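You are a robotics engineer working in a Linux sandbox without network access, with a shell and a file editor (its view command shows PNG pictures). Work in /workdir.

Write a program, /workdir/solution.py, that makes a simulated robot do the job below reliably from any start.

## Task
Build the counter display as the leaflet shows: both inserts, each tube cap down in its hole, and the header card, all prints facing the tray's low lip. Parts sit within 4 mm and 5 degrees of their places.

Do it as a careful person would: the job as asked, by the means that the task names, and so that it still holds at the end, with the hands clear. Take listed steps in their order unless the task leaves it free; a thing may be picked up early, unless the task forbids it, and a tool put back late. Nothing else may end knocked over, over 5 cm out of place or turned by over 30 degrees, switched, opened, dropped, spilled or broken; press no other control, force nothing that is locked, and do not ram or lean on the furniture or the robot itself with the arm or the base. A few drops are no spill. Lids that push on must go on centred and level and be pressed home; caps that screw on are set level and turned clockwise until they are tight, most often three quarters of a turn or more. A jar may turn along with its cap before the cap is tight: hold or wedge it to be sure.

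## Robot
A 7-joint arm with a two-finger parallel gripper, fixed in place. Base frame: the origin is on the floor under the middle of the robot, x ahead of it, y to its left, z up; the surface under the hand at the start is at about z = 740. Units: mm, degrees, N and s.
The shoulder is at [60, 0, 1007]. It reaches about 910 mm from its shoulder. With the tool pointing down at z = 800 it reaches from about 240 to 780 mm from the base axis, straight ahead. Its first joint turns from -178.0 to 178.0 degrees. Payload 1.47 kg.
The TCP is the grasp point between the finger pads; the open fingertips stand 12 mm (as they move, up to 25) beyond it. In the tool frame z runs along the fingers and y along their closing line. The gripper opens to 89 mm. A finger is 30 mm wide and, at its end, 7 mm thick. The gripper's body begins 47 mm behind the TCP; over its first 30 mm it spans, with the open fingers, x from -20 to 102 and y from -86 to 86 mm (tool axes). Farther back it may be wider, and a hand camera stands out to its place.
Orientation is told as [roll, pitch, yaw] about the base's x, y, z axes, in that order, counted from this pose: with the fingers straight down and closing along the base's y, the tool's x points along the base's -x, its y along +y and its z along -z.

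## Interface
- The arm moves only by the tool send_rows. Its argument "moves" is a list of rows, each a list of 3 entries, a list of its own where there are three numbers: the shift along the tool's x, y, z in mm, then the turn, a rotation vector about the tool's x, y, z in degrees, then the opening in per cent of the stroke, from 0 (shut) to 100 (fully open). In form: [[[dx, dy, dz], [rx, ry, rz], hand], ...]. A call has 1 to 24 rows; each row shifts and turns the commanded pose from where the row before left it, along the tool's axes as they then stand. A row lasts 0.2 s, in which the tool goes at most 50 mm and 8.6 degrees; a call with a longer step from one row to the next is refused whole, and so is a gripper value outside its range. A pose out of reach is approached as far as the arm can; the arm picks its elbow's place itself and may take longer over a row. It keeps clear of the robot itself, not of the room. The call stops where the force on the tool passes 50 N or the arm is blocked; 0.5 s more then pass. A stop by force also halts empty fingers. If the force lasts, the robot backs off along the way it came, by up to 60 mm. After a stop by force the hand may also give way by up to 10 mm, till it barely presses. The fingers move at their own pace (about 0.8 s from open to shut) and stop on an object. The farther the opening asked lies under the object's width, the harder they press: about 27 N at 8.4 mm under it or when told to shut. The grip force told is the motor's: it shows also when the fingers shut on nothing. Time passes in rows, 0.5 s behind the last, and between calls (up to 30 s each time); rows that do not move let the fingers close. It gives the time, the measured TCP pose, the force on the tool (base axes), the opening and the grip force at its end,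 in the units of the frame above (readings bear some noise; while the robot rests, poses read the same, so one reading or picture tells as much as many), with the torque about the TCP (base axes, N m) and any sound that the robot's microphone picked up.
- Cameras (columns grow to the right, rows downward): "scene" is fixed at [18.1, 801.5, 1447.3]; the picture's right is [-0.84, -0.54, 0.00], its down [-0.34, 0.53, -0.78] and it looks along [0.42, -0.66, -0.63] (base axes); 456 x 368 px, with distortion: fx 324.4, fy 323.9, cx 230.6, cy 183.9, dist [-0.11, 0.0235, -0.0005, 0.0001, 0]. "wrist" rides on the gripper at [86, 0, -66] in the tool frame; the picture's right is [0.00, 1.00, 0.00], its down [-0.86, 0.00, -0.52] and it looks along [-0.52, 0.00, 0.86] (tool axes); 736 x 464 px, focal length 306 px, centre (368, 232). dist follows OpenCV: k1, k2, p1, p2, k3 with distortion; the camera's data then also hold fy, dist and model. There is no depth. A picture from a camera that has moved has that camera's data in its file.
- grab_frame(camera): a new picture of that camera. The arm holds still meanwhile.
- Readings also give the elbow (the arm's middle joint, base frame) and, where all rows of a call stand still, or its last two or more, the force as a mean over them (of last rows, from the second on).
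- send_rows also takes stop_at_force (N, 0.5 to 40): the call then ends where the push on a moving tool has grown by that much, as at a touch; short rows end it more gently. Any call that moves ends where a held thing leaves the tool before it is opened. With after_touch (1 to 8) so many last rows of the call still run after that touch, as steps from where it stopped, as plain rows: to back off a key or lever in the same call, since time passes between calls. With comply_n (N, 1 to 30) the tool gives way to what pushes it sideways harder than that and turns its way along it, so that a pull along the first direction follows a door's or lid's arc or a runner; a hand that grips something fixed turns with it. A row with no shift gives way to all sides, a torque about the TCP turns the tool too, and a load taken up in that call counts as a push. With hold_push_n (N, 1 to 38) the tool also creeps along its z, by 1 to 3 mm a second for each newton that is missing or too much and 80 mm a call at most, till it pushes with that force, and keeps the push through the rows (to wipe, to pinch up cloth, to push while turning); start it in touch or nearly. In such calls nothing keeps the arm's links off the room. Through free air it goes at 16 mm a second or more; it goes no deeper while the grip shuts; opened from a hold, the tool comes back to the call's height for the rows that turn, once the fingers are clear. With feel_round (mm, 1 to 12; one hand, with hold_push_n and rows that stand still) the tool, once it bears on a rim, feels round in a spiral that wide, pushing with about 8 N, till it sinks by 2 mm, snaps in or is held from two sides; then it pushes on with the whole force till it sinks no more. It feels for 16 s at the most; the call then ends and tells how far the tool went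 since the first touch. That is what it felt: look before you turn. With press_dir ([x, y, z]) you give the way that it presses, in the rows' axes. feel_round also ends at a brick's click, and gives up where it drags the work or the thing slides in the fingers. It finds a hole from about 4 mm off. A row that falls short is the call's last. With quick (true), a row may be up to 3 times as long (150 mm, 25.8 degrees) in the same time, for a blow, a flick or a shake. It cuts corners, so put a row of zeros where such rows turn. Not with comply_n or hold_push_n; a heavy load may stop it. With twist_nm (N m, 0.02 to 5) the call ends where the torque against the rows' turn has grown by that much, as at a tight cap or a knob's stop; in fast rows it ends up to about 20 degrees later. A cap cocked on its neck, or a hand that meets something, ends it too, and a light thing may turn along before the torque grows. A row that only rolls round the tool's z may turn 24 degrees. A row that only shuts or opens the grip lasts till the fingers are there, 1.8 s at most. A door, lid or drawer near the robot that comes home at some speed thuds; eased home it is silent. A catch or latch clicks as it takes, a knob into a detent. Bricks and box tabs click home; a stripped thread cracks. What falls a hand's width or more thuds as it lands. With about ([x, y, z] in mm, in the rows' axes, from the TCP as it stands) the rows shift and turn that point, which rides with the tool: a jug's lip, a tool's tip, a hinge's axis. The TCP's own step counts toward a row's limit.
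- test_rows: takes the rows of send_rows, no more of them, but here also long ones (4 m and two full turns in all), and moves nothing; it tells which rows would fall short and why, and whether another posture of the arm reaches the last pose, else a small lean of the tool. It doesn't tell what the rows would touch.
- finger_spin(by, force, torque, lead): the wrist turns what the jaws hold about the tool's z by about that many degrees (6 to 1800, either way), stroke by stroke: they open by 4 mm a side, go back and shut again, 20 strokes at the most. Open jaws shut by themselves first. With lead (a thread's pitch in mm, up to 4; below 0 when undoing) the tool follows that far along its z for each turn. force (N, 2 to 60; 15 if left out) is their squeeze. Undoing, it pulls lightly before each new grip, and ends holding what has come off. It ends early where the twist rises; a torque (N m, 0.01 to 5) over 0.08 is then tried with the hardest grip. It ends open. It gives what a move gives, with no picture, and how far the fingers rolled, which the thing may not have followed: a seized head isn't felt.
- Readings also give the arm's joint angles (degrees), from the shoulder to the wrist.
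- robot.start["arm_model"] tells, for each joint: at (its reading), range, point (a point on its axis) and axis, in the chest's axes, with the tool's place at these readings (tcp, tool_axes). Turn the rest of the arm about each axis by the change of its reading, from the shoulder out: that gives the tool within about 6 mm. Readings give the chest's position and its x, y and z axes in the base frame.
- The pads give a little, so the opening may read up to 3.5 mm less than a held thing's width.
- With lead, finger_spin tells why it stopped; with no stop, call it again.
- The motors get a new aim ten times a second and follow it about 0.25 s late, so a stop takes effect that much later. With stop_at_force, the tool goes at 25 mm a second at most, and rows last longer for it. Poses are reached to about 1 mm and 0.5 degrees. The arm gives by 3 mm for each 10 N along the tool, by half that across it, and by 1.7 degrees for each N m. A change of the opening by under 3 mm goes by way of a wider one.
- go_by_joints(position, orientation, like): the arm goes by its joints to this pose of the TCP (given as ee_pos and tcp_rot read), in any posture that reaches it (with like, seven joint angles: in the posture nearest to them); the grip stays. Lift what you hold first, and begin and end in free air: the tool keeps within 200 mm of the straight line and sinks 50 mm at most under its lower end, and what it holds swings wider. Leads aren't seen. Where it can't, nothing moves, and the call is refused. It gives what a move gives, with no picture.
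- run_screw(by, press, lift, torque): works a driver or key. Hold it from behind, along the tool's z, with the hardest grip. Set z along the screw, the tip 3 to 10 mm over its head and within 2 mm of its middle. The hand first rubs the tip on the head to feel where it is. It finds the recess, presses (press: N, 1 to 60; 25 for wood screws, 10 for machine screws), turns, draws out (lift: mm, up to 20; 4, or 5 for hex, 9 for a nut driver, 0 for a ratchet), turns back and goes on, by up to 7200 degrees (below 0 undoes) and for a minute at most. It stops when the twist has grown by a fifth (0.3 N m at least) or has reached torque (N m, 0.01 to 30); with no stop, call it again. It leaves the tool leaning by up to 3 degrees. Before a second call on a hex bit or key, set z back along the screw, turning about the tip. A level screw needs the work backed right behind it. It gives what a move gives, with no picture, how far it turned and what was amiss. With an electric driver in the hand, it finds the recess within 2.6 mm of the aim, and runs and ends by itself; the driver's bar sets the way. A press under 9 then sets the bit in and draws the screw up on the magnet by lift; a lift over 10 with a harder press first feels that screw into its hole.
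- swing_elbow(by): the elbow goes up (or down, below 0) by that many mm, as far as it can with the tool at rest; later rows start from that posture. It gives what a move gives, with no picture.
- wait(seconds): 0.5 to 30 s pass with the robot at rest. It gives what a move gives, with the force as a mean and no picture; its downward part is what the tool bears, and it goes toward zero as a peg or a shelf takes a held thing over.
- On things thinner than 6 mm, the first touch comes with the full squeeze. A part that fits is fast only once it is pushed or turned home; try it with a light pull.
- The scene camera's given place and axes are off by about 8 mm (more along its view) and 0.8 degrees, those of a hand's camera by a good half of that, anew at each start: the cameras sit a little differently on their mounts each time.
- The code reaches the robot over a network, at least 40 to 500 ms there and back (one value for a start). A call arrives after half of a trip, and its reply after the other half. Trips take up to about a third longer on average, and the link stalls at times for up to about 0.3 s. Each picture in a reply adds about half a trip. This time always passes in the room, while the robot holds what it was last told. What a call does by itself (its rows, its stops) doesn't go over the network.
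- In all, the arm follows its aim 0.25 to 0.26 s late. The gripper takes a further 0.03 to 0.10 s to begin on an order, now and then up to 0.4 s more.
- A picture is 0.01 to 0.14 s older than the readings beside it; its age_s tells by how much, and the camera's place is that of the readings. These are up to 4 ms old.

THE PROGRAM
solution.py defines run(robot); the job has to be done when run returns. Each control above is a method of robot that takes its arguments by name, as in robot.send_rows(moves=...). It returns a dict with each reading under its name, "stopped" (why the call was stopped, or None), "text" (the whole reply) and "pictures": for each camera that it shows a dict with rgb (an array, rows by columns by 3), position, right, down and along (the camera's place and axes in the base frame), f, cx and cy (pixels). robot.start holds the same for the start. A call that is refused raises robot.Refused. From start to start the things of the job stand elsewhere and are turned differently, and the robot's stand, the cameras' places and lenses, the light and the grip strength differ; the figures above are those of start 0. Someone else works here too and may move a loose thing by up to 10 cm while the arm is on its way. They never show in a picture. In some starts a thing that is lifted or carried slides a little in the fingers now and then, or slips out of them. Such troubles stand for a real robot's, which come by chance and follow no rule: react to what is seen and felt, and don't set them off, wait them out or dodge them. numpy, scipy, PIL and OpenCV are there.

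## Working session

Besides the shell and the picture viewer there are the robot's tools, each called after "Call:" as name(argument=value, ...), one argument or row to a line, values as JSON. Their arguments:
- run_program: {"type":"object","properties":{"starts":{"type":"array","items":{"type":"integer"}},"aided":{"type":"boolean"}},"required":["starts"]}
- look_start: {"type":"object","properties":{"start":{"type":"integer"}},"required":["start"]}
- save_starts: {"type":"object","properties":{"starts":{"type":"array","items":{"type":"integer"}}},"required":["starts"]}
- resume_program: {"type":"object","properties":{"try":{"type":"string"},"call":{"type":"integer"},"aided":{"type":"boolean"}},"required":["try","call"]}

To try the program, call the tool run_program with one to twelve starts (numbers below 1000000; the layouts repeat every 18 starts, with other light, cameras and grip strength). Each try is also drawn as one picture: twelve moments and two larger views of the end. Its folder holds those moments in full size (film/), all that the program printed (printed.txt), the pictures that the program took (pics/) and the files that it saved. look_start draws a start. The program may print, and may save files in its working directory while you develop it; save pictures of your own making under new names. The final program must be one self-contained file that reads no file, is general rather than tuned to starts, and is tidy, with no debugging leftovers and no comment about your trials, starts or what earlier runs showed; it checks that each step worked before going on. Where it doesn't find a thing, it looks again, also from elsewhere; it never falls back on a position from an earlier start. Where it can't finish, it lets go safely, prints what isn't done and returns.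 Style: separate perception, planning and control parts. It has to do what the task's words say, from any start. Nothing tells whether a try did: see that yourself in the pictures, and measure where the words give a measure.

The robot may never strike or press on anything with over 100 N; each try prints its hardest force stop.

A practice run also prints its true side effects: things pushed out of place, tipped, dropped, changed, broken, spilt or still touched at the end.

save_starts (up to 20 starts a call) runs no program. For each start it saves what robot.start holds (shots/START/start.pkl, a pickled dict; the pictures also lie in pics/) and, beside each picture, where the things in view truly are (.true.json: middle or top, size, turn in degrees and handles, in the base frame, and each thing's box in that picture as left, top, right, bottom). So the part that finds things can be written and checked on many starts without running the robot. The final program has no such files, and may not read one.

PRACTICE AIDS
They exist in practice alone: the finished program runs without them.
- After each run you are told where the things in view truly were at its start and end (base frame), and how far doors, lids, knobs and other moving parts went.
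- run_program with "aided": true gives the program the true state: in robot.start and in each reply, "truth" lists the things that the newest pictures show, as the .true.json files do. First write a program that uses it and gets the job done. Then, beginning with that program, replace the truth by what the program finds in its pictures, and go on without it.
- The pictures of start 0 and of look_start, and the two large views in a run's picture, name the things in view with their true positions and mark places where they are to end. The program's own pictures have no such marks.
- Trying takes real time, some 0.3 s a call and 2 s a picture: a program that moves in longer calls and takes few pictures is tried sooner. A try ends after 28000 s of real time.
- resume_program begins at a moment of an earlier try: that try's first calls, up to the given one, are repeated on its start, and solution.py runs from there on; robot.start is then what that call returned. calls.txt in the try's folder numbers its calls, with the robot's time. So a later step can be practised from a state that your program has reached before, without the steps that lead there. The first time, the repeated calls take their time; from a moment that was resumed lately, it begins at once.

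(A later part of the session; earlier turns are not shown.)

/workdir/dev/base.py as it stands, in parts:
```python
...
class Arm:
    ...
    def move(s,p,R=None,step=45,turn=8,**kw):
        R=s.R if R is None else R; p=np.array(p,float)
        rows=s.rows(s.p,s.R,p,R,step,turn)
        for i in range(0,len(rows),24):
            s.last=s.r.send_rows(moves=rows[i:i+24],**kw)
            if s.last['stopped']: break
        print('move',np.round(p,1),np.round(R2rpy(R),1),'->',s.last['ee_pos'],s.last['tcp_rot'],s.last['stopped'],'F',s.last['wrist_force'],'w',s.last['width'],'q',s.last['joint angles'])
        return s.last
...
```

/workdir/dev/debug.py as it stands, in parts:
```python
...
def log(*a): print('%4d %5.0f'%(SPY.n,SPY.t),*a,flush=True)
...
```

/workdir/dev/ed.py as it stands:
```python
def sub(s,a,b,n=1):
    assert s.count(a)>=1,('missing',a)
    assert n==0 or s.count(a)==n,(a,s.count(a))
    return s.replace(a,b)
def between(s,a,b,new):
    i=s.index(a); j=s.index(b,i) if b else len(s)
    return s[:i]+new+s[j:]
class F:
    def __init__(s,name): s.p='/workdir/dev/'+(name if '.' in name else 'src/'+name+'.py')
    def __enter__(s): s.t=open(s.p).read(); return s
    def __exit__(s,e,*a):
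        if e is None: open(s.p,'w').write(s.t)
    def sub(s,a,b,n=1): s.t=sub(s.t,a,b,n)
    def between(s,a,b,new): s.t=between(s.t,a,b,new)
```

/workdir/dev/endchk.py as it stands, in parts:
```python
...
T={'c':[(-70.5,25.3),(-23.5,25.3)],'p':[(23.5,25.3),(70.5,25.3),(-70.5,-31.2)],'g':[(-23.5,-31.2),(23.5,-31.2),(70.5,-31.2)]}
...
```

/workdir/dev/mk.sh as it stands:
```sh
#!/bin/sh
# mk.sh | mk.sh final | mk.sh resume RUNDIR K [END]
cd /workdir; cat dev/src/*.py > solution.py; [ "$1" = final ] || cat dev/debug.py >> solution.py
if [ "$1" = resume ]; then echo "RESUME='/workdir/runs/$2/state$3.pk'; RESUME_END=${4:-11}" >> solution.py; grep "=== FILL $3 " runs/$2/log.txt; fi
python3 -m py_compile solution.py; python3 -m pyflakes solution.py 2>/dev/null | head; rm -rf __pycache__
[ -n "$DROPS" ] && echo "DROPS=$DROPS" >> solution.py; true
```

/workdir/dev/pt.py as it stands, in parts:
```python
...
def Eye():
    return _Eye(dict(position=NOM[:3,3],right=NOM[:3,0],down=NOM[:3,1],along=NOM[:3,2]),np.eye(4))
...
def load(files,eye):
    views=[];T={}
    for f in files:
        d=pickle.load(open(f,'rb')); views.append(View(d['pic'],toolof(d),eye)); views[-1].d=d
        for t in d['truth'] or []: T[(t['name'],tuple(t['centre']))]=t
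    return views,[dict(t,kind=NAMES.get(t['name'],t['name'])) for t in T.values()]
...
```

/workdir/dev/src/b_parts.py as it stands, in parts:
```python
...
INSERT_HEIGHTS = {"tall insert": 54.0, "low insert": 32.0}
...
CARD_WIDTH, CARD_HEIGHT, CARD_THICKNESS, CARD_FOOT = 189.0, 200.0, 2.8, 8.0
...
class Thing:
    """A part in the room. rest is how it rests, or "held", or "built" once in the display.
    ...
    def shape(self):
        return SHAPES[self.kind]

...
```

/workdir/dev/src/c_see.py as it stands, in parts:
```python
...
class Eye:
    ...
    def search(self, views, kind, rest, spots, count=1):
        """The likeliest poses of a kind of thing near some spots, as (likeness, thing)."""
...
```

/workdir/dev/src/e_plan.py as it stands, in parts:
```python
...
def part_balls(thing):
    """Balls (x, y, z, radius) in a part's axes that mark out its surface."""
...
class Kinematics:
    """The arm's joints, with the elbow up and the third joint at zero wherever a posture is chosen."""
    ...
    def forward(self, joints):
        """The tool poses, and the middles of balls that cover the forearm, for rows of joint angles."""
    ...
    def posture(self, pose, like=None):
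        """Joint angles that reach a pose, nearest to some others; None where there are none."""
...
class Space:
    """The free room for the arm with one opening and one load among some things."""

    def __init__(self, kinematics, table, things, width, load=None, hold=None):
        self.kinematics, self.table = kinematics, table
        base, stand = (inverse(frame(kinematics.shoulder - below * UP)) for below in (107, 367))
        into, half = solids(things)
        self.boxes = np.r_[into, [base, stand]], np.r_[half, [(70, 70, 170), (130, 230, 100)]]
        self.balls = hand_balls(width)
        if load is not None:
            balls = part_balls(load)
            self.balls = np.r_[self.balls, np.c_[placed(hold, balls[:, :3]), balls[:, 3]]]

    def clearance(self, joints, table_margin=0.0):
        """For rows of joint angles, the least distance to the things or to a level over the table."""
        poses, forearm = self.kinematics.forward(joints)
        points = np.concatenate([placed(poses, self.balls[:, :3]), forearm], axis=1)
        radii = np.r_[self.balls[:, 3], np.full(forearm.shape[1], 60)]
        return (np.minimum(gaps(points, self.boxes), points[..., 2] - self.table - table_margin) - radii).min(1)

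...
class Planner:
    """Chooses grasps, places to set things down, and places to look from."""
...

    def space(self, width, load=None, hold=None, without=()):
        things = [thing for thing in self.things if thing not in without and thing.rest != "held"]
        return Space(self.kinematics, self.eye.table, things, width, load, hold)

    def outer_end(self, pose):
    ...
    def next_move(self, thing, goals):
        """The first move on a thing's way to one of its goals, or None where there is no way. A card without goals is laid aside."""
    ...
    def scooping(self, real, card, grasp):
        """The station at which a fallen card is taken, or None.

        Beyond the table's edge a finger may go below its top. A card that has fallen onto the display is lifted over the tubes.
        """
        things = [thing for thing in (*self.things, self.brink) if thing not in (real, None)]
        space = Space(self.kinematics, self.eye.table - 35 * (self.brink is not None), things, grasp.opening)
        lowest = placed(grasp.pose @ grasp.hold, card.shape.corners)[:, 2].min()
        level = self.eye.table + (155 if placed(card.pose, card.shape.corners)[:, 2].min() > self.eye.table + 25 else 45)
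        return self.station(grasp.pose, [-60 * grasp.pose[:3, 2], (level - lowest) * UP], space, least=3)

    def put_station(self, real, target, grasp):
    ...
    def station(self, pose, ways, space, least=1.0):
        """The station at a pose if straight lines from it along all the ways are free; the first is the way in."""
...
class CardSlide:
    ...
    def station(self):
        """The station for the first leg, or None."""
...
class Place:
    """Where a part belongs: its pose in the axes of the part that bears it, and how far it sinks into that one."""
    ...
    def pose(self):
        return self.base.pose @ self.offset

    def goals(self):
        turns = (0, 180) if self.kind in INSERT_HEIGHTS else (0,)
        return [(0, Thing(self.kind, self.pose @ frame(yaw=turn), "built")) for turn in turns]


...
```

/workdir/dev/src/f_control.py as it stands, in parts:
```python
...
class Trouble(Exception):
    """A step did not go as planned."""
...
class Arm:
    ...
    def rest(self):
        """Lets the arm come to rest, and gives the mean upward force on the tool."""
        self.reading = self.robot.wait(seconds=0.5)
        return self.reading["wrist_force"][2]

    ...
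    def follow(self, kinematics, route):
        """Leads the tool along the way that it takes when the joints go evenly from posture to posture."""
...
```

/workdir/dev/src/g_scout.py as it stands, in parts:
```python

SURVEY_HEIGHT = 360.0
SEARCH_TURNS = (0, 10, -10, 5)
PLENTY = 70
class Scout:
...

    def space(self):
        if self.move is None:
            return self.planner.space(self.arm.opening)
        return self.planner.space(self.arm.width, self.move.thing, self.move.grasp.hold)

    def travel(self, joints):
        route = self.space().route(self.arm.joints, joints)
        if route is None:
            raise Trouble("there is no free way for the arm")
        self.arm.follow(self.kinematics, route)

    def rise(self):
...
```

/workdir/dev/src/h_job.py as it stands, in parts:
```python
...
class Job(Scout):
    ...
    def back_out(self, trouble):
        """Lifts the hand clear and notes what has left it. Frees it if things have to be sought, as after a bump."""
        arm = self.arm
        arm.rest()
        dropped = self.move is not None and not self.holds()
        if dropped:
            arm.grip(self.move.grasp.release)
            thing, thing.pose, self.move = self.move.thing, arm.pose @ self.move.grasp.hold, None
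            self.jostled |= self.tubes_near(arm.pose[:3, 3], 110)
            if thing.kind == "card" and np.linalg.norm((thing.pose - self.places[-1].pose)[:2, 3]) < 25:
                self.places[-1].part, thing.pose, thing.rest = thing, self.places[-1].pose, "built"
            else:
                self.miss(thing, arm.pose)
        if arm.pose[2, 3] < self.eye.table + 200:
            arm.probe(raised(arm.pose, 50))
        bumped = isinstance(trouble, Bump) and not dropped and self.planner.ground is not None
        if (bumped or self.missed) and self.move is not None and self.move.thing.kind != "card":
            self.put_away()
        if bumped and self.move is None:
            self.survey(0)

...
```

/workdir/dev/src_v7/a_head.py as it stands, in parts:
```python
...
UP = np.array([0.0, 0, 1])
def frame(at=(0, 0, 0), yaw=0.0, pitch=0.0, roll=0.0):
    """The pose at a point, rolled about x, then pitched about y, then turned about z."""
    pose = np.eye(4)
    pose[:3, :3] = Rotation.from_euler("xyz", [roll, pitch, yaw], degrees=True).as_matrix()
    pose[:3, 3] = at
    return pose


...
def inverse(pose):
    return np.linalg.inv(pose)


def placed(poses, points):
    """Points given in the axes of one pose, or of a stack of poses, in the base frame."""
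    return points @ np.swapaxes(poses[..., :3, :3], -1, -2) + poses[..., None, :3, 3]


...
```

```bash
cd /workdir; uniq -f2 runs/045_start124/log.txt | cut -c1-200 | head -70
```

```text
  22    28 calibrated [2.98, 2.74, -3.54, 0.37, 0.05, -0.19] table 740.0
  27    53    stop: stopped in row 7: the force on the [705.5, 132.3, 764.1] [0.2, -0.7, 0.2] [0.02, 0.02, 0.03] w 39.9
  45    79 calibrated [2.79, 3.33, -4.59, 0.46, 0.04, -0.26] table 740.3
  45    79 BRINK (array([ 355.6, -253.4]), '-90.0')
  45    79 === FILL 0 tall insert [ 0.  25.3  4. ]
  45    79 take tall insert upright [671.2 322.5 767.3] -> built [676.7  -0.2 771.3] top cost 0/0/13
  51    94   refit p011 tall insert True 0.88 moved [-0.2  0.  -0. ] err [-0.1 -0.5  0.3  0.2] tilt 0
  58   102   hold p012 True 0.72 [-0.   0.4 -0.9  0.3  0.3  0.1] err [ 0.   0.  -0.7  0.4] tilt 0 w 55.0
  58   102   took w 55.0
  62   108   hold p013 True 0.71 [-0.4  0.2 -0.2  0.3  0.  -0. ] err [-0.9 -0.3  0.   0.1] tilt 0 w 55.0
  62   108   display p013 True  moved [-0.1  0.5] [-0.1 -0.   0.3  0.1]
  68   116   dips True [-0.2 -0.1 -4.6] n 6 [0.1, 1.0, -1.0] [-0.02, -0.05, 0.01]
  71   121    stop: stopped in row 4: the force on the [677.2, 0.6, 803.5] [0.5, -0.3, 1.1] [0.04, 0.01, -0.01] w 55.0
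  71   121   bottoms True -0.6
  71   121   enter True at [ 0.5 -0.3 -0.6] [0.5, -0.3, 1.1] [0.04, 0.01, -0.01]
  75   124   display p014 True (np.int64(399), np.float64(0.72)) moved [ 0.2 -0.5] [ 0.1 -0.5  0.3  0.2] [ 0.2  0.4  0.3 -0. ]
  75   124   confirm True err [ 0.2  0.4  0.3 -0. ] tilt 0
  75   124 === FILL 1 low insert [  0.  -31.2   4. ]
  75   124 take low insert upright [573.4 308.6 756.3] -> built [679.8 -56.7 760.3] top cost 8/0/12
  80   132   refit p015 low insert True 0.89 moved [-0.2 -0.  -0. ] err [ 0.1 -0.4  0.3 -0.5] tilt 0
  87   139   hold p016 True 0.79 [-0.2 -0.2 -1.  -0.2  0.3  0.2] err [ 0.2 -0.4 -0.8 -0.5] tilt 0 w 55.3
  87   139   took w 55.3
  91   146   hold p017 True 0.72 [ -4.7   1.  -12.9   1.5  10.    0. ] err [-0.4  0.2 -0.3  0.4] tilt 10 w 54.9
  91   146   display p017 False (np.int64(1), np.float64(0.01)) moved [0. 0.] [ -4.9  58.5   0.3 -13.8] [-13.8 116.4   0.3 -14. ]
  91   146   TROUBLE the tray is not where it was
  97   160   hold p018 True 0.79 [-0.1  0.   0.   0.1 -0.  -0.1] err [ 0.  -0.7 -0.9  0.5] tilt 0 w 54.9
 100   165    stop: stopped in row 6: the force on the [590.5, 304.5, 792.3] [-0.2, -0.5, 0.7] [0.07, 0.03, -0.03] w 54.9
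 102   168 FIND tray [678.1 -25.5 759.3]
 119   196   display p022 True (np.int64(158), np.float64(0.42)) moved [  64.1 -101.6] [ 59.2 -43.2   0.3  -0.3] [44.3 13.8  0.3 -0.4]
 119   196   found True upright [ 742.2 -127.2  759.3] hd 17 err [ 59.2 -43.2   0.3  -0.3] tilt 0
 119   196 take low insert upright [580.3 282.  756.3] -> built [ 751.2 -157.   760.3] top cost 0/0/35
 124   209   refit p023 low insert True 0.90 moved [0.1 0.3 0. ] err [-0.6  0.3  0.3 -0.5] tilt 0
 131   218   hold p024 True 0.80 [ 0.2 -0.2 -0.9 -0.2 -0.1  0.2] err [-0.4 -0.3 -1.   0.6] tilt 0 w 55.0
 131   218   took w 55.0
 131   218   TROUBLE there is no free way for the arm
Stopped: could not place the low insert: there is no free way for the arm. Not done: low insert, cream tube, cream tube, pink tube, pink tube, pink tube, green tube, green tube, green tube, card.
 160   762   hold p025 True 0.79 [-0.   0.  -0.   0.   0.  -0.1] err [ 0.1  0.3 -0.2  0.5] tilt 0 w 55.0
 163   767    stop: stopped in row 8: the force on the [580.5, 282.5, 783.1] [-0.6, -0.5, 0.3] [-0.06, 0.01, 0.03] w 55.0
```

View /workdir/runs/045_start124/film.png

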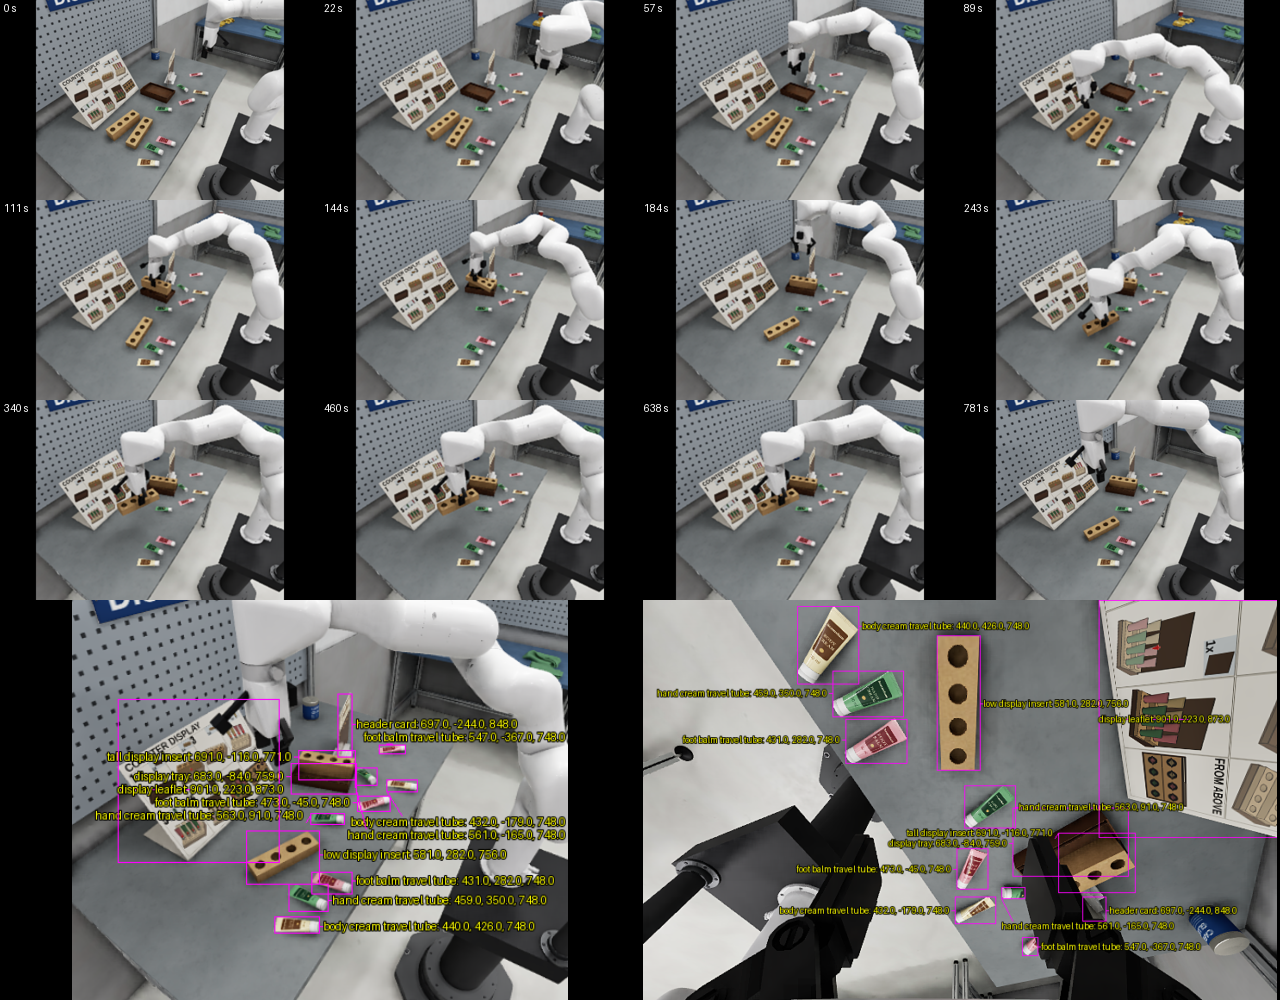

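```bash
cd /workdir && awk '/=== FILL 10/{p=1} p' runs/045_start139/log.txt | grep -v display | uniq -f2 | cut -c1-170 | head -50
```

```text
 796  1174 === FILL 10 card [ 0.  58.7  4. ]
 806  1186 STRAIGHTEN pink tube err [0.1 0.4 0.6 0.3] tilt 0
 816  1198 STRAIGHTEN pink tube err [-0.8  0.7  0.6  0.5] tilt 0
 826  1210 STRAIGHTEN cream tube err [-0.7 -0.6  0.6  0.5] tilt 0
 836  1221 STRAIGHTEN pink tube err [ 0.2 -0.5  0.6  0.4] tilt 0
 846  1232 STRAIGHTEN cream tube err [-0.8 -0.4  0.6  0.5] tilt 0
 846  1232 take card upright [ 697.  -144.8  848.5] -> built [621.7 188.  844.6] top cost 10/0/12
 851  1243   refit p100 card True 0.90 moved [-0.5 -0.6  0.3] err [-0.5  0.5  0.5 -0.2] tilt 2
 857  1249   hold p101 True 0.91 [-0.5  0.1  0.   0.1  0.  -0. ] err [-0.2  0.5  0.  -0.3] tilt 2 w 2.6
 858  1250   took w 2.6
 859  1254    SOUND ['heard: thud']
 860  1255 === CARDDROP 12 28 [ 615.1   49.2 1140.8]
 862  1256   fell [([640.0, 14.0, 859.0], -62.0, 18)] block [ 699.5 -146.9  757.6] tray [625.3 129.4 759.6]
 862  1256   TROUBLE the arm was stopped
 864  1259 FIND card [612.5  46.8 848.5]
 880  1285   find_card p106 4
 908  1337   find_card p113 7
 908  1337   found True askew [639.2  14.5 859.5] hd -62 err [-0.8  0.5  0.5  0.3] tilt 18
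 908  1337 take card askew [639.2  14.5 859.5] -> askew [559.3 345.8 809.9] top cost 105/0/73
 920  1377   hold p115 True 0.50 [-0.   2.5  0.   0.8  0.  -0. ] err [0.3 1.3 0.3 0.2] tilt 18 w 2.8
 920  1377   took w 2.8
 920  1377   TROUBLE there is no free way for the arm
Stopped: could not place the card: there is no free way for the arm. Not done: card.
 942  1703   TROUBLE there is no free way for the arm
 966  2092    stop: stopped in row 11: the force on th [661.4, 12.6, 956.6] [-0.1, 1.1, 0.7] [0.0, 0.03, 0.02] w 2.8
```

```bash
cd /workdir && cat > dev/slips3.py <<'E'
import glob,re,numpy as np,collections
S=collections.defaultdict(list); N=collections.Counter()
for f in sorted(glob.glob('runs/0[234]*/log.txt')):
    kind=None
    for l in open(f):
        m=re.search(r' take (tall insert|low insert|card|\w+ tube) (\w+) .*\] (top|flanks|anyhow) cost',l)
        if m: kind=(m.group(1) if 'tube' not in m.group(1) else 'tube')+' '+m.group(3); N[kind]+=1
        m=re.search(r'hold p\d+ True [\d.]+ \[([^\]]*)\]',l)
        if m and kind:
            t=np.array(m.group(1).split(),float)
            if np.abs(t[:3]).max()>3.5 or np.abs(t[3:]).max()>3.5: S[kind].append((f[5:-8],t))
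print(N)
for k,v in S.items():
    if 'flanks' in k or 'anyhow' in k: print(k,len(v)); continue
    half={'tall':94,'low ':94,'card':94,'tube':12}[k[:4]]
    sag=sorted([(round(-t[2]+half*abs(np.sin(np.radians(t[4])))),round(t[0]),round(t[4])) for r,t in v])[::-1]
    print(k,len(v),'(sag, x, tilt)',sag[:16])
E
python3 dev/slips3.py; grep -c "FIND tray" runs/0[34]*/log.txt | grep -v ":0" | wc -l; grep -B3 "FIND tray" runs/0[34]*/log.txt | grep -E "display p.*False" | cut -c1-190
```

```text
Counter({'tube flanks': 1315, 'tube top': 1052, 'tall insert top': 193, 'card top': 183, 'low insert top': 176, 'tube anyhow': 9})
tube flanks 38
low insert top 9 (sag, x, tilt) [(29, -5, 10), (10, 2, -4), (7, 0, 0), (7, 0, 0), (7, 0, -1), (6, 0, 0), (5, 0, 0), (5, 0, 0), (5, 0, 0)]
card top 30 (sag, x, tilt) [(11, 12, -4), (11, 1, 0), (10, 9, -3), (9, -10, 3), (8, 12, -4), (8, -8, 3), (7, -5, 2), (7, -7, 2), (6, 9, -3), (6, 5, -2), (6, -6, 2), (5, 5, -2), (5, -1, 0), (5, -24, 8), (4, 10, -4), (4, 4, -1)]
tube top 40 (sag, x, tilt) [(12, 1, 0), (9, 1, 0), (8, 0, -1), (8, -2, 1), (7, 2, -1), (7, 1, -1), (6, 1, -1), (6, 0, 1), (6, 0, 1), (6, 0, 0), (6, 0, 0), (6, -1, 1), (6, -1, 0), (5, 2, -1), (5, 1, -1), (5, 1, -1)]
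tall insert top 12 (sag, x, tilt) [(20, 5, -6), (14, 4, -4), (14, 3, -3), (14, 3, -4), (10, -3, 4), (7, 0, 0), (7, 0, 0), (5, 0, 0), (4, 0, 0), (4, 0, 0), (1, 19, 0), (0, -22, 0)]
8
runs/041_start3/log.txt- 553   887   display p066 False (np.int64(7), np.float64(0.03)) moved [0. 0.] [ 0.2 -0.2  0.3 -0.5] [-12.3  80.5  20.3  22.5] [ 0.1 -0.3  0.3 -0.4]
runs/044_start129/log.txt- 539   882   display p066 False (np.int64(28), np.float64(0.1)) moved [0. 0.] [-0.   0.3  0.5 -0.2] [-4.6 86.3 13.5  8.8] [-0.6 -0.   0.5 -0.5]
runs/045_start129/log.txt- 542   876   display p066 False (np.int64(20), np.float64(0.07)) moved [0. 0.] [ 0.3 -0.1  0.4  0.4] [-17.1  87.5  22.4  26.4] [-1.   0.5  0.4  0.2]
```

```bash
cd /workdir && cp -r dev/src dev/src_v8a && python3 - <<'E'
exec(open('/workdir/dev/ed.py').read())
with F('e_plan') as f:
    f.sub('''        """The station at which a fallen card is taken, or None.

        Beyond the table's edge a finger may go below its top. A card that has fallen onto the display is lifted over the tubes.
        """
''','''        """The station at which a fallen card is taken, or None. Beyond the table's edge a finger may go below its top."""
''')
    f.sub("""        level = self.eye.table + (155 if placed(card.pose, card.shape.corners)[:, 2].min() > self.eye.table + 25 else 45)
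        return self.station(grasp.pose, [-60 * grasp.pose[:3, 2], (level - lowest) * UP], space, least=3)
""","""        return self.station(grasp.pose, [-60 * grasp.pose[:3, 2], (self.eye.table + 45 - lowest) * UP], space, least=3)
""")
    f.sub('''    """The free room for the arm with one opening and one load among some things."""

    def __init__(self, kinematics, table, things, width, load=None, hold=None):
        self.kinematics, self.table = kinematics, table
''','''    """The free room for the arm with one opening and one load among some things.

    The load keeps its distance from the things even if it sags in the fingers by some amount.
    """

    def __init__(self, kinematics, table, things, width, load=None, hold=None, sag=0.0):
        self.kinematics, self.table = kinematics, table - sag
''')
    f.sub("""            balls = part_balls(load)
            self.balls =""","""            balls = np.vstack([part_balls(load) - (0, 0, drop, 0) for drop in {0.0, sag}])
            self.balls =""")
    f.sub("""    def space(self, width, load=None, hold=None, without=()):
        things = [thing for thing in self.things if thing not in without and thing.rest != "held"]
        return Space(self.kinematics, self.eye.table, things, width, load, hold)
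""","""    def space(self, width, load=None, hold=None, sag=0.0, without=()):
        things = [thing for thing in self.things if thing not in without and thing.rest != "held"]
        return Space(self.kinematics, self.eye.table, things, width, load, hold, sag)
""")
with F('g_scout') as f:
    f.sub("""    def space(self):
        if self.move is None:
            return self.planner.space(self.arm.opening)
        return self.planner.space(self.arm.width, self.move.thing, self.move.grasp.hold)

    def travel(self, joints):
        route = self.space().route(self.arm.joints, joints)
        if route is None:
            raise Trouble("there is no free way for the arm")
        self.arm.follow(self.kinematics, route)
""",'''    def space(self, sag=0.0):
        if self.move is None:
            return self.planner.space(self.arm.opening)
        return self.planner.space(self.arm.width, self.move.thing, self.move.grasp.hold, sag)

    def travel(self, joints):
        """Goes to a posture. An insert gets more room where it can: its ends sink far if it turns in the fingers."""
        for sag in (INSERT_SAG, 0.0) if self.move is not None and self.move.thing.kind in INSERT_HEIGHTS else (0.0,):
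            route = self.space(sag).route(self.arm.joints, joints)
            if route is not None:
                self.arm.follow(self.kinematics, route)
                return
        raise Trouble("there is no free way for the arm")
''')
    f.sub("SURVEY_HEIGHT = 360.0\n","SURVEY_HEIGHT, INSERT_SAG = 360.0, 24.0\n")
with F('h_job') as f:
    f.sub("""        if arm.pose[2, 3] < self.eye.table + 200:
""","""        hang = CARD_HEIGHT if self.move is not None and self.move.origin.is_fallen_card else 0
        if arm.pose[2, 3] - hang < self.eye.table + 200:
""")
E
grep -n "\.space(" dev/src/*.py | cut -c1-150
cat > dev/t18.py <<'E'
exec(open('/workdir/dev/pt.py').read())
def state(run,k):
    d=pickle.load(open(f'{run}/state{k}.pk','rb')); eye=Eye(); eye.table=d['table']
    things=[Thing(t[0],t[1],'upright' if t[0]=='tray' else t[2]) for t in d['things']]
    P=Planner(Kinematics((60,0,1007)),eye,things); P.ground=d['ground']
    a,b,c,e,f=d['places'][k]; return P,Place(a,things[b],c,e)
for run in sys.argv[1:]:
    out=[]
    for k in (0,1):
        P,place=state(run,k); th=[t for t in P.things if t.kind==place.kind][0]
        m=P.next_move(th,place.goals()); rest=th.rest; th.rest='held'; K=P.kinematics
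        for sag in (0,24.):
            t0=time.time(); r=P.space(55,th,m.grasp.hold,sag).route(m.pick.before,m.put.before)
            if r is None: out.append('NONE'); continue
            J=np.vstack([K.between(a,b,10) for a,b in zip(r,r[1:])]); poses=K.forward(J)[0]
            low=placed(poses@m.grasp.hold,th.shape.corners)[...,2].min(1)-P.eye.table
            # worst overlap of a sagged part, more than 40 mm (level) from the ends
            far=(np.linalg.norm(poses[:,None,:2,3]-poses[[0,-1],:2,3],axis=-1).min(1)>15)
            c=P.space(55,th,m.grasp.hold,29.).clearance(J)[far].min()
            out.append('%s n%d top%4.0f c29 %4.0f %.1fs'%(m.target.rest[0],len(r),low.max(),c,time.time()-t0))
    print(run[5:],' | '.join(out),flush=True)
E
(python3 dev/t18.py runs/045_* runs/044_* > /tmp/a.txt 2>&1 & python3 dev/t18.py runs/038_* runs/036_* > /tmp/b.txt 2>&1; wait); cat /tmp/a.txt /tmp/b.txt
```

```text
dev/src/e_plan.py:482:        return self.station(grasp.pose, [way], self.space(grasp.opening + 2 * spare, without=[real]))
dev/src/e_plan.py:495:            return self.station(pose, [(0, 0, 45)] + away, self.space(max(grasp.opening, grasp.release), without=[real]))
dev/src/e_plan.py:496:        space = self.space(grasp.release, without=[real])
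dev/src/e_plan.py:515:        gripped, space = placed(inverse(grasp.hold), tips)[:, 2].min(), self.space(grasp.release, without=[insert])
dev/src/e_plan.py:524:        station = self.station(raised(pose, 3), [40 * UP, *onward], self.space(opening, without=without))
dev/src/e_plan.py:529:        space = self.space(CRIMP_WIDTH + 6, without=[tube])
dev/src/g_scout.py:35:            return self.planner.space(self.arm.opening)
dev/src/g_scout.py:36:        return self.planner.space(self.arm.width, self.move.thing, self.move.grasp.hold, sag)
dev/src/g_scout.py:41:            route = self.space(sag).route(self.arm.joints, joints)
dev/src/g_scout.py:66:        joints = self.planner.vantage(self.space(), point, distances, self.kinematics.azimuth(point) + np.array(yaws), tilts)
dev/src/g_scout.py:85:            elif (joints := self.planner.first_free(self.space(), [raised(pose, up) for up in (0, 40, 80)])) is not None:
045_start124 b n2 top  56 c29   -5 0.1s | b n3 top  81 c29    4 0.7s | b n3 top  87 c29  -15 0.3s | b n4 top 117 c29   11 0.5s
045_start129 u n3 top  58 c29   19 0.4s | u n3 top  58 c29   19 0.8s | b n3 top  94 c29  -13 0.4s | b n4 top  96 c29    6 0.7s
045_start131 b n2 top  67 c29   -5 0.2s | b n3 top  87 c29   16 1.1s | b n4 top  83 c29  -15 0.3s | b n5 top 113 c29   10 0.6s
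045_start135 u n3 top  62 c29   -9 0.3s | u n4 top  92 c29   11 0.7s | u n2 top  45 c29   40 0.0s | u n2 top  45 c29   40 0.0s
045_start136 u n4 top  70 c29   -3 0.7s | u n4 top 100 c29   20 1.4s | u n2 top  45 c29   41 0.0s | u n2 top  45 c29   41 0.0s
045_start137 b n3 top  76 c29   -1 0.2s | b n4 top 106 c29   -1 0.5s | b n4 top  87 c29   -9 0.2s | b n5 top 108 c29    9 0.4s
045_start138 b n2 top  59 c29   -1 0.1s | b n3 top  81 c29   11 1.1s | b n2 top  70 c29    7 0.0s | b n3 top  80 c29    8 0.4s
045_start139 u n3 top  64 c29   -4 0.5s | u n3 top 119 c29   18 1.3s | b n3 top  81 c29  -16 0.3s | b n4 top 120 c29   13 0.7s
045_start140 b n2 top  57 c29   -5 0.1s | b n4 top  83 c29    9 0.9s | b n2 top  70 c29    2 0.1s | b n2 top  70 c29    2 0.0s
045_start141 b n2 top  61 c29   -5 0.2s | b n4 top  81 c29    8 1.4s | b n3 top  84 c29  -15 0.3s | b n4 top 114 c29   10 0.7s
044_start122 b n2 top  58 c29   -5 0.1s | b n4 top  83 c29   15 0.9s | b n2 top  70 c29    2 0.0s | b n2 top  70 c29    2 0.0s
044_start124 b n2 top  56 c29   -5 0.1s | b n3 top  81 c29    4 0.8s | b n3 top  87 c29  -15 0.3s | b n4 top 117 c29   11 0.5s
044_start125 b n2 top  62 c29   -5 0.2s | b n4 top  83 c29   15 1.5s | b n3 top  91 c29  -12 0.3s | b n4 top 121 c29   12 0.9s
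044_start126 b n3 top  80 c29   -1 0.3s | b n4 top  85 c29   13 0.7s | b n4 top  87 c29  -11 0.2s | b n4 top 100 c29    8 0.4s
044_start129 u n3 top  58 c29   -8 0.3s | u n4 top  90 c29   21 0.6s | b n3 top  94 c29  -13 0.3s | b n4 top  96 c29    6 0.6s
044_start130 b n3 top  80 c29   -1 0.3s | b n4 top 110 c29   -1 0.9s | b n4 top  79 c29  -12 0.2s | b n4 top 100 c29    8 0.4s
044_start131 b n2 top  66 c29   -5 0.2s | b n3 top  87 c29   16 1.1s | b n3 top  83 c29  -15 0.2s | b n6 top 113 c29    5 1.7s
044_start132 b n3 top  77 c29   -5 0.3s | b n4 top 107 c29   16 0.6s | b n2 top  70 c29    0 0.0s | b n3 top  80 c29    5 0.3s
044_start133 b n2 top  59 c29   -1 0.1s | b n3 top  81 c29   13 0.9s | b n2 top  72 c29    4 0.1s | b n2 top  72 c29    4 0.1s
044_start134 u n4 top 315 c29    6 1.5s | u n4 top 315 c29   34 3.5s | b n4 top  79 c29  -10 0.2s | b n4 top 100 c29    9 0.3s
038_start100 u n4 top  70 c29   -2 0.6s | u n4 top 100 c29   22 1.2s | u n2 top  45 c29   20 0.0s | u n2 top  45 c29   20 0.0s
038_start89 b n2 top  62 c29   -5 0.1s | b n4 top  83 c29   15 1.4s | b n3 top  91 c29  -12 0.4s | b n4 top 121 c29   12 1.0s
038_start90 b n3 top  80 c29   -1 0.4s | b n4 top  85 c29   13 0.7s | b n4 top  87 c29  -11 0.2s | b n4 top 100 c29    8 0.4s
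038_start91 b n2 top  65 c29   -1 0.1s | b n3 top  85 c29   10 0.9s | u n2 top  46 c29   43 0.0s | u n2 top  46 c29   43 0.0s
038_start92 u n3 top  76 c29   -4 0.5s | u n5 top 116 c29   15 1.1s | b n4 top  78 c29    1 0.2s | b n4 top 108 c29    4 0.3s
038_start93 u n3 top  58 c29   19 0.5s | u n3 top  58 c29   19 0.9s | b n3 top  94 c29  -13 0.4s | b n4 top  96 c29    6 0.7s
038_start94 b n3 top  80 c29   -1 0.3s | b n4 top 110 c29   -1 0.7s | b n4 top  79 c29  -12 0.2s | b n4 top 100 c29    8 0.5s
038_start95 b n2 top  83 c29   -5 0.2s | b n3 top 104 c29   19 1.7s | b n3 top  93 c29  -13 0.4s | b n4 top 103 c29   10 0.7s
038_start96 b n3 top  77 c29   -5 0.3s | b n4 top 107 c29   16 0.7s | b n2 top  70 c29    0 0.0s | b n3 top  80 c29    5 0.3s
038_start97 b n2 top  59 c29   -1 0.1s | b n3 top  81 c29   13 0.9s | b n2 top  72 c29    4 0.1s | b n2 top  72 c29    4 0.1s
038_start98 u n4 top 315 c29    6 1.6s | u n4 top 315 c29   34 2.6s | b n4 top  79 c29  -10 0.2s | b n4 top 100 c29    8 0.3s
038_start99 u n3 top  62 c29   -9 0.3s | u n4 top  92 c29   11 0.7s | u n2 top  45 c29   40 0.0s | u n2 top  45 c29   40 0.0s
036_start67 u n3 top  65 c29   -4 0.5s | u n3 top 119 c29   15 1.3s | b n3 top  81 c29  -16 0.3s | b n4 top 120 c29   13 0.7s
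036_start78 b n3 top  77 c29   -5 0.4s | b n4 top 107 c29   16 0.7s | b n2 top  70 c29    0 0.0s | b n3 top  80 c29    5 0.2s
036_start79 b n2 top  59 c29   -1 0.1s | b n3 top  81 c29   13 1.0s | b n2 top  72 c29    4 0.1s | b n2 top  72 c29    4 0.1s
036_start80 u n4 top 315 c29    7 1.6s | u n4 top 315 c29   34 3.5s | b n4 top  79 c29  -10 0.2s | b n4 top 100 c29    9 0.3s
036_start81 u n3 top  62 c29   -9 0.2s | u n4 top  92 c29   11 0.5s | u n2 top  46 c29   45 0.0s | u n2 top  46 c29   45 0.0s
036_start82 u n4 top  70 c29   -2 0.6s | u n4 top 100 c29   21 1.1s | u n2 top  45 c29   41 0.0s | u n2 top  45 c29   41 0.0s
036_start83 b n3 top  76 c29   -1 0.2s | b n4 top 106 c29   -1 0.5s | b n4 top  87 c29   -9 0.2s | b n5 top 108 c29    9 0.3s
036_start84 b n2 top  59 c29   -1 0.1s | b n3 top  81 c29   11 0.8s | b n2 top  70 c29    7 0.0s | b n3 top  80 c29    8 0.3s
036_start85 u n3 top  73 c29   -1 0.5s | u n3 top 119 c29   16 1.2s | b n3 top  81 c29  -16 0.3s | b n4 top 125 c29   10 0.5s
036_start86 b n2 top  58 c29   -5 0.1s | b n4 top  83 c29   15 0.9s | b n2 top  70 c29    2 0.0s | b n2 top  70 c29    2 0.1s
036_start87 b n2 top  61 c29   -5 0.1s | b n4 top  81 c29    8 1.2s | b n3 top  84 c29  -15 0.3s | b n4 top 114 c29   10 0.6s
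036_start88 b n2 top  56 c29   -5 0.1s | b n3 top  81 c29    4 0.7s | b n3 top  87 c29  -15 0.3s | b n4 top 117 c29   11 0.5s
```

```bash
cd /workdir && python3 - <<'E'
exec(open('/workdir/dev/pt.py').read())
import re
run='runs/045_start140'; last=None
for f in sorted(glob.glob(run+'/p*.pkl')):
    d=pickle.load(open(f,'rb')); T={t['kind']:t for t in d['truth'] if t['kind'] in('tray','tall insert','low insert')}
    if len(T)==3:
        P=frame((*T['tray']['centre'][:2],740),T['tray']['yaw'])
        o=[placed(inverse(P),np.array([T[k]['centre']],float))[0].round(0).tolist() for k in('tall insert','low insert')]
        if o!=last and abs(o[0][0])<20: print(f[-8:-4],T['tray']['centre'],T['tray']['yaw'],o); last=o
E
grep -E "FILL|TROUBLE|FIND|DRAG|CARDDROP|fell|STRAIGHTEN" runs/045_start140/log.txt | cut -c1-150; cat dev/endchk.py; cat dev/margins.py | head -30
```

```text
p013 [599.0, 227.0, 759.0] 177.0 [[-0.0, 25.0, 83.0], [67.0, -224.0, 16.0]]
p014 [599.0, 226.0, 759.0] 177.0 [[1.0, 25.0, 31.0], [67.0, -225.0, 16.0]]
p016 [599.0, 226.0, 759.0] 177.0 [[1.0, 25.0, 31.0], [67.0, -226.0, 61.0]]
p017 [599.0, 226.0, 759.0] 177.0 [[1.0, 25.0, 31.0], [1.0, -31.0, 86.0]]
p018 [600.0, 226.0, 759.0] 177.0 [[1.0, 26.0, 31.0], [1.0, -31.0, 20.0]]
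p051 [600.0, 226.0, 759.0] 177.0 [[1.0, 26.0, 31.0], [-0.0, -31.0, 20.0]]
p074 [600.0, 226.0, 759.0] 177.0 [[1.0, 22.0, 31.0], [-0.0, -33.0, 20.0]]
  44    79 === FILL 0 tall insert [ 0.  25.3  4. ]
  73   117 === FILL 1 low insert [  0.  -31.2   4. ]
 103   161 === FILL 2 pink tube [70.5  0.  36. ]
 167   258 === FILL 3 pink tube [23.5  0.  36. ]
 212   324 === FILL 4 cream tube [-23.5   0.   36. ]
 257   391 === FILL 5 cream tube [-70.5   0.   36. ]
 322   491 === FILL 6 green tube [70.5  0.  14. ]
 386   588 === FILL 7 green tube [23.5  0.  14. ]
 432   655 === FILL 8 green tube [-23.5   0.   14. ]
 479   730 === FILL 9 pink tube [-70.5   0.   14. ]
 525   801 === FILL 10 card [ 0.  58.7  4. ]
 539   827 === CARDDROP 12 15 [ 622.5  162.2 1013.6]
 541   828   fell [([624.0, 104.0, 787.0], 179.0, 63)] block [636.6 -44.9 757.3] tray [599.3 226.1 759.3]
 541   828   TROUBLE the arm was stopped
 561   859 FIND card [596.8 170.7 848.2]
 578   887 DRAG card [623.9 104.1 788.1] hd 179 at [622.9  34.9 772.8] way [-101.9  -31.2    0. ] turn 55
 583   930   TROUBLE there is no room to take it
 585   934 FIND card [521.    3.7 740.3]
 623  1037 FIND card [408.2 -38.2 740.3]
 650  1102 STRAIGHTEN green tube err [-1.3 -2.2  0.3 -0.4] tilt 0
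 660  1114 STRAIGHTEN cream tube err [ 0.7 -2.1  0.3  3. ] tilt 0
 670  1125 STRAIGHTEN pink tube err [ 0.8 -3.1  0.3  0. ] tilt 0
 680  1136 STRAIGHTEN pink tube err [ 1.7 -3.4  0.3 -0. ] tilt 0
 690  1148 STRAIGHTEN cream tube err [ 0.5 -1.3  0.3 -1. ] tilt 0
 700  1159 STRAIGHTEN pink tube err [-0.1 -0.5  0.3 -0.3] tilt 0
 710  1170 STRAIGHTEN green tube err [-1.4 -0.1  0.3 -0.5] tilt 0
 710  1170 DRAG card [460.5  36.8 740.6] hd 177 at [460.5  36.8 761.3] way [-16.  -68.1   0. ] turn 0
 715  1184   TROUBLE there is no room to take it
 717  1188 FIND card [444.5 -31.3 740.3]
 733  1216 DRAG card [445.7 -29.8 740.9] hd 177 at [445.7 -29.8 761.7] way [  13.  -183.3    0. ] turn -56
 737  1251   TROUBLE there is no room to take it
 739  1255 FIND card [ 458.7 -213.1  740.3]
 756  1280 DRAG card [ 462.1 -214.   740.8] hd 125 at [ 462.1 -214.   761.6] way [-101.4  -98.9    0. ] turn -35
 760  1315   TROUBLE there is no room to take it
 762  1319 FIND card [ 360.7 -312.8  740.3]
import numpy as np,sys
# line: start | tray x y yaw | tall | low | card | cream x2 | pink x3 | green x3   (each x y yaw, z optional as 4th)
want=[('tall',0,25.3),('low',0,-31.2),('card',0,58.7)]
T={'c':[(-70.5,25.3),(-23.5,25.3)],'p':[(23.5,25.3),(70.5,25.3),(-70.5,-31.2)],'g':[(-23.5,-31.2),(23.5,-31.2),(70.5,-31.2)]}
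for l in sys.stdin:
    if not l.strip(): continue
    f=[[float(v) for v in p.split()] for p in l.split('|')]
    s=int(f[0][0]); x,y,a=f[1]; c,sn=np.cos(np.radians(a)),np.sin(np.radians(a))
    loc=lambda p:np.array([(p[0]-x)*c+(p[1]-y)*sn,-(p[0]-x)*sn+(p[1]-y)*c])
    out=[]
    for (k,wx,wy),p in zip(want,f[2:5]):
        d=loc(p)-(wx,wy); da=(p[2]-a+180)%360-180
        if k!='card': da=(da+90)%180-90
        out.append('%s %4.1f (%+.1f) %+d°'%(k,np.hypot(*d),d[1],da))
    e=[];an=[];used=set()
    for k,p in zip('ccpppggg',f[5:]):
        d=[np.hypot(*(loc(p)-w)) for w in T[k]]; i=int(np.argmin(d)); used.add((k,i)); e.append(d[i]); an.append(abs((p[2]-a+180)%360-180))
    print(s,*out,'tubes %.1f %d° holes %d'%(max(e),max(an),len(used)),sep='  ')
import pickle,glob,sys,numpy as np
np.set_printoptions(precision=1,suppress=True,linewidth=200)
HX=47*np.array([-1.5,-.5,.5,1.5])
rows=[]
for d in sorted(sum([glob.glob('runs/%s_start*'%r) for r in sys.argv[1:]],[])):
    ps=sorted(glob.glob(d+'/p[0-9]*.pkl'))
    if not ps: continue
    T=pickle.load(open(ps[-1],'rb'))['truth']
    tr=[t for t in T if t['kind']=='tray']; cd=[t for t in T if t['kind']=='card']
    if not tr or not cd: continue
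    a=np.radians(tr[0]['yaw']); R=np.array([[np.cos(a),np.sin(a)],[-np.sin(a),np.cos(a)]])
    loc=lambda t:R@(np.array(t['centre'][:2])-tr[0]['centre'][:2])
    g=lambda k:[t for t in T if t['kind']==k]
    if not g('tall insert') or not g('low insert'): continue
    tall,low,card=loc(g('tall insert')[0])-(0,25.3),loc(g('low insert')[0])-(0,-31.2),loc(cd[0])-(0,58.7)
    if np.abs(card).max()>10: continue
    tu=[];rel=[]
    for t in T:
        if t['kind'].endswith('tube'):
            p=loc(t); back=p[1]>0; e=p-(HX[np.abs(HX-p[0]).argmin()],25.3 if back else -31.2); tu.append(np.r_[e,back,t.get('tilt',0)]); rel.append(e-(tall if back else low))
    tu=np.array(tu); n=np.hypot(tu[:,0],tu[:,1])
    print(d[5:],'tall',tall,'low',low,'card',card,cd[0].get('tilt'),'worst tube',tu[n.argmax()],'%.1f'%n.max(),'rel %.1f'%np.linalg.norm(rel,axis=1).max())
    rows.append(np.r_[tall,low,card,n.max()])
rows=np.array(rows); print(len(rows)); print('mean',rows.mean(0)); print('std',rows.std(0)); print('min',rows.min(0)); print('max',rows.max(0))
print(T[0])
```

```bash
cd /workdir && dev/mk.sh && echo "CARDDROP=[4,7,10,9,16,5,9,12,19,6,8,14]" >> solution.py
```

```text
(no output)
```

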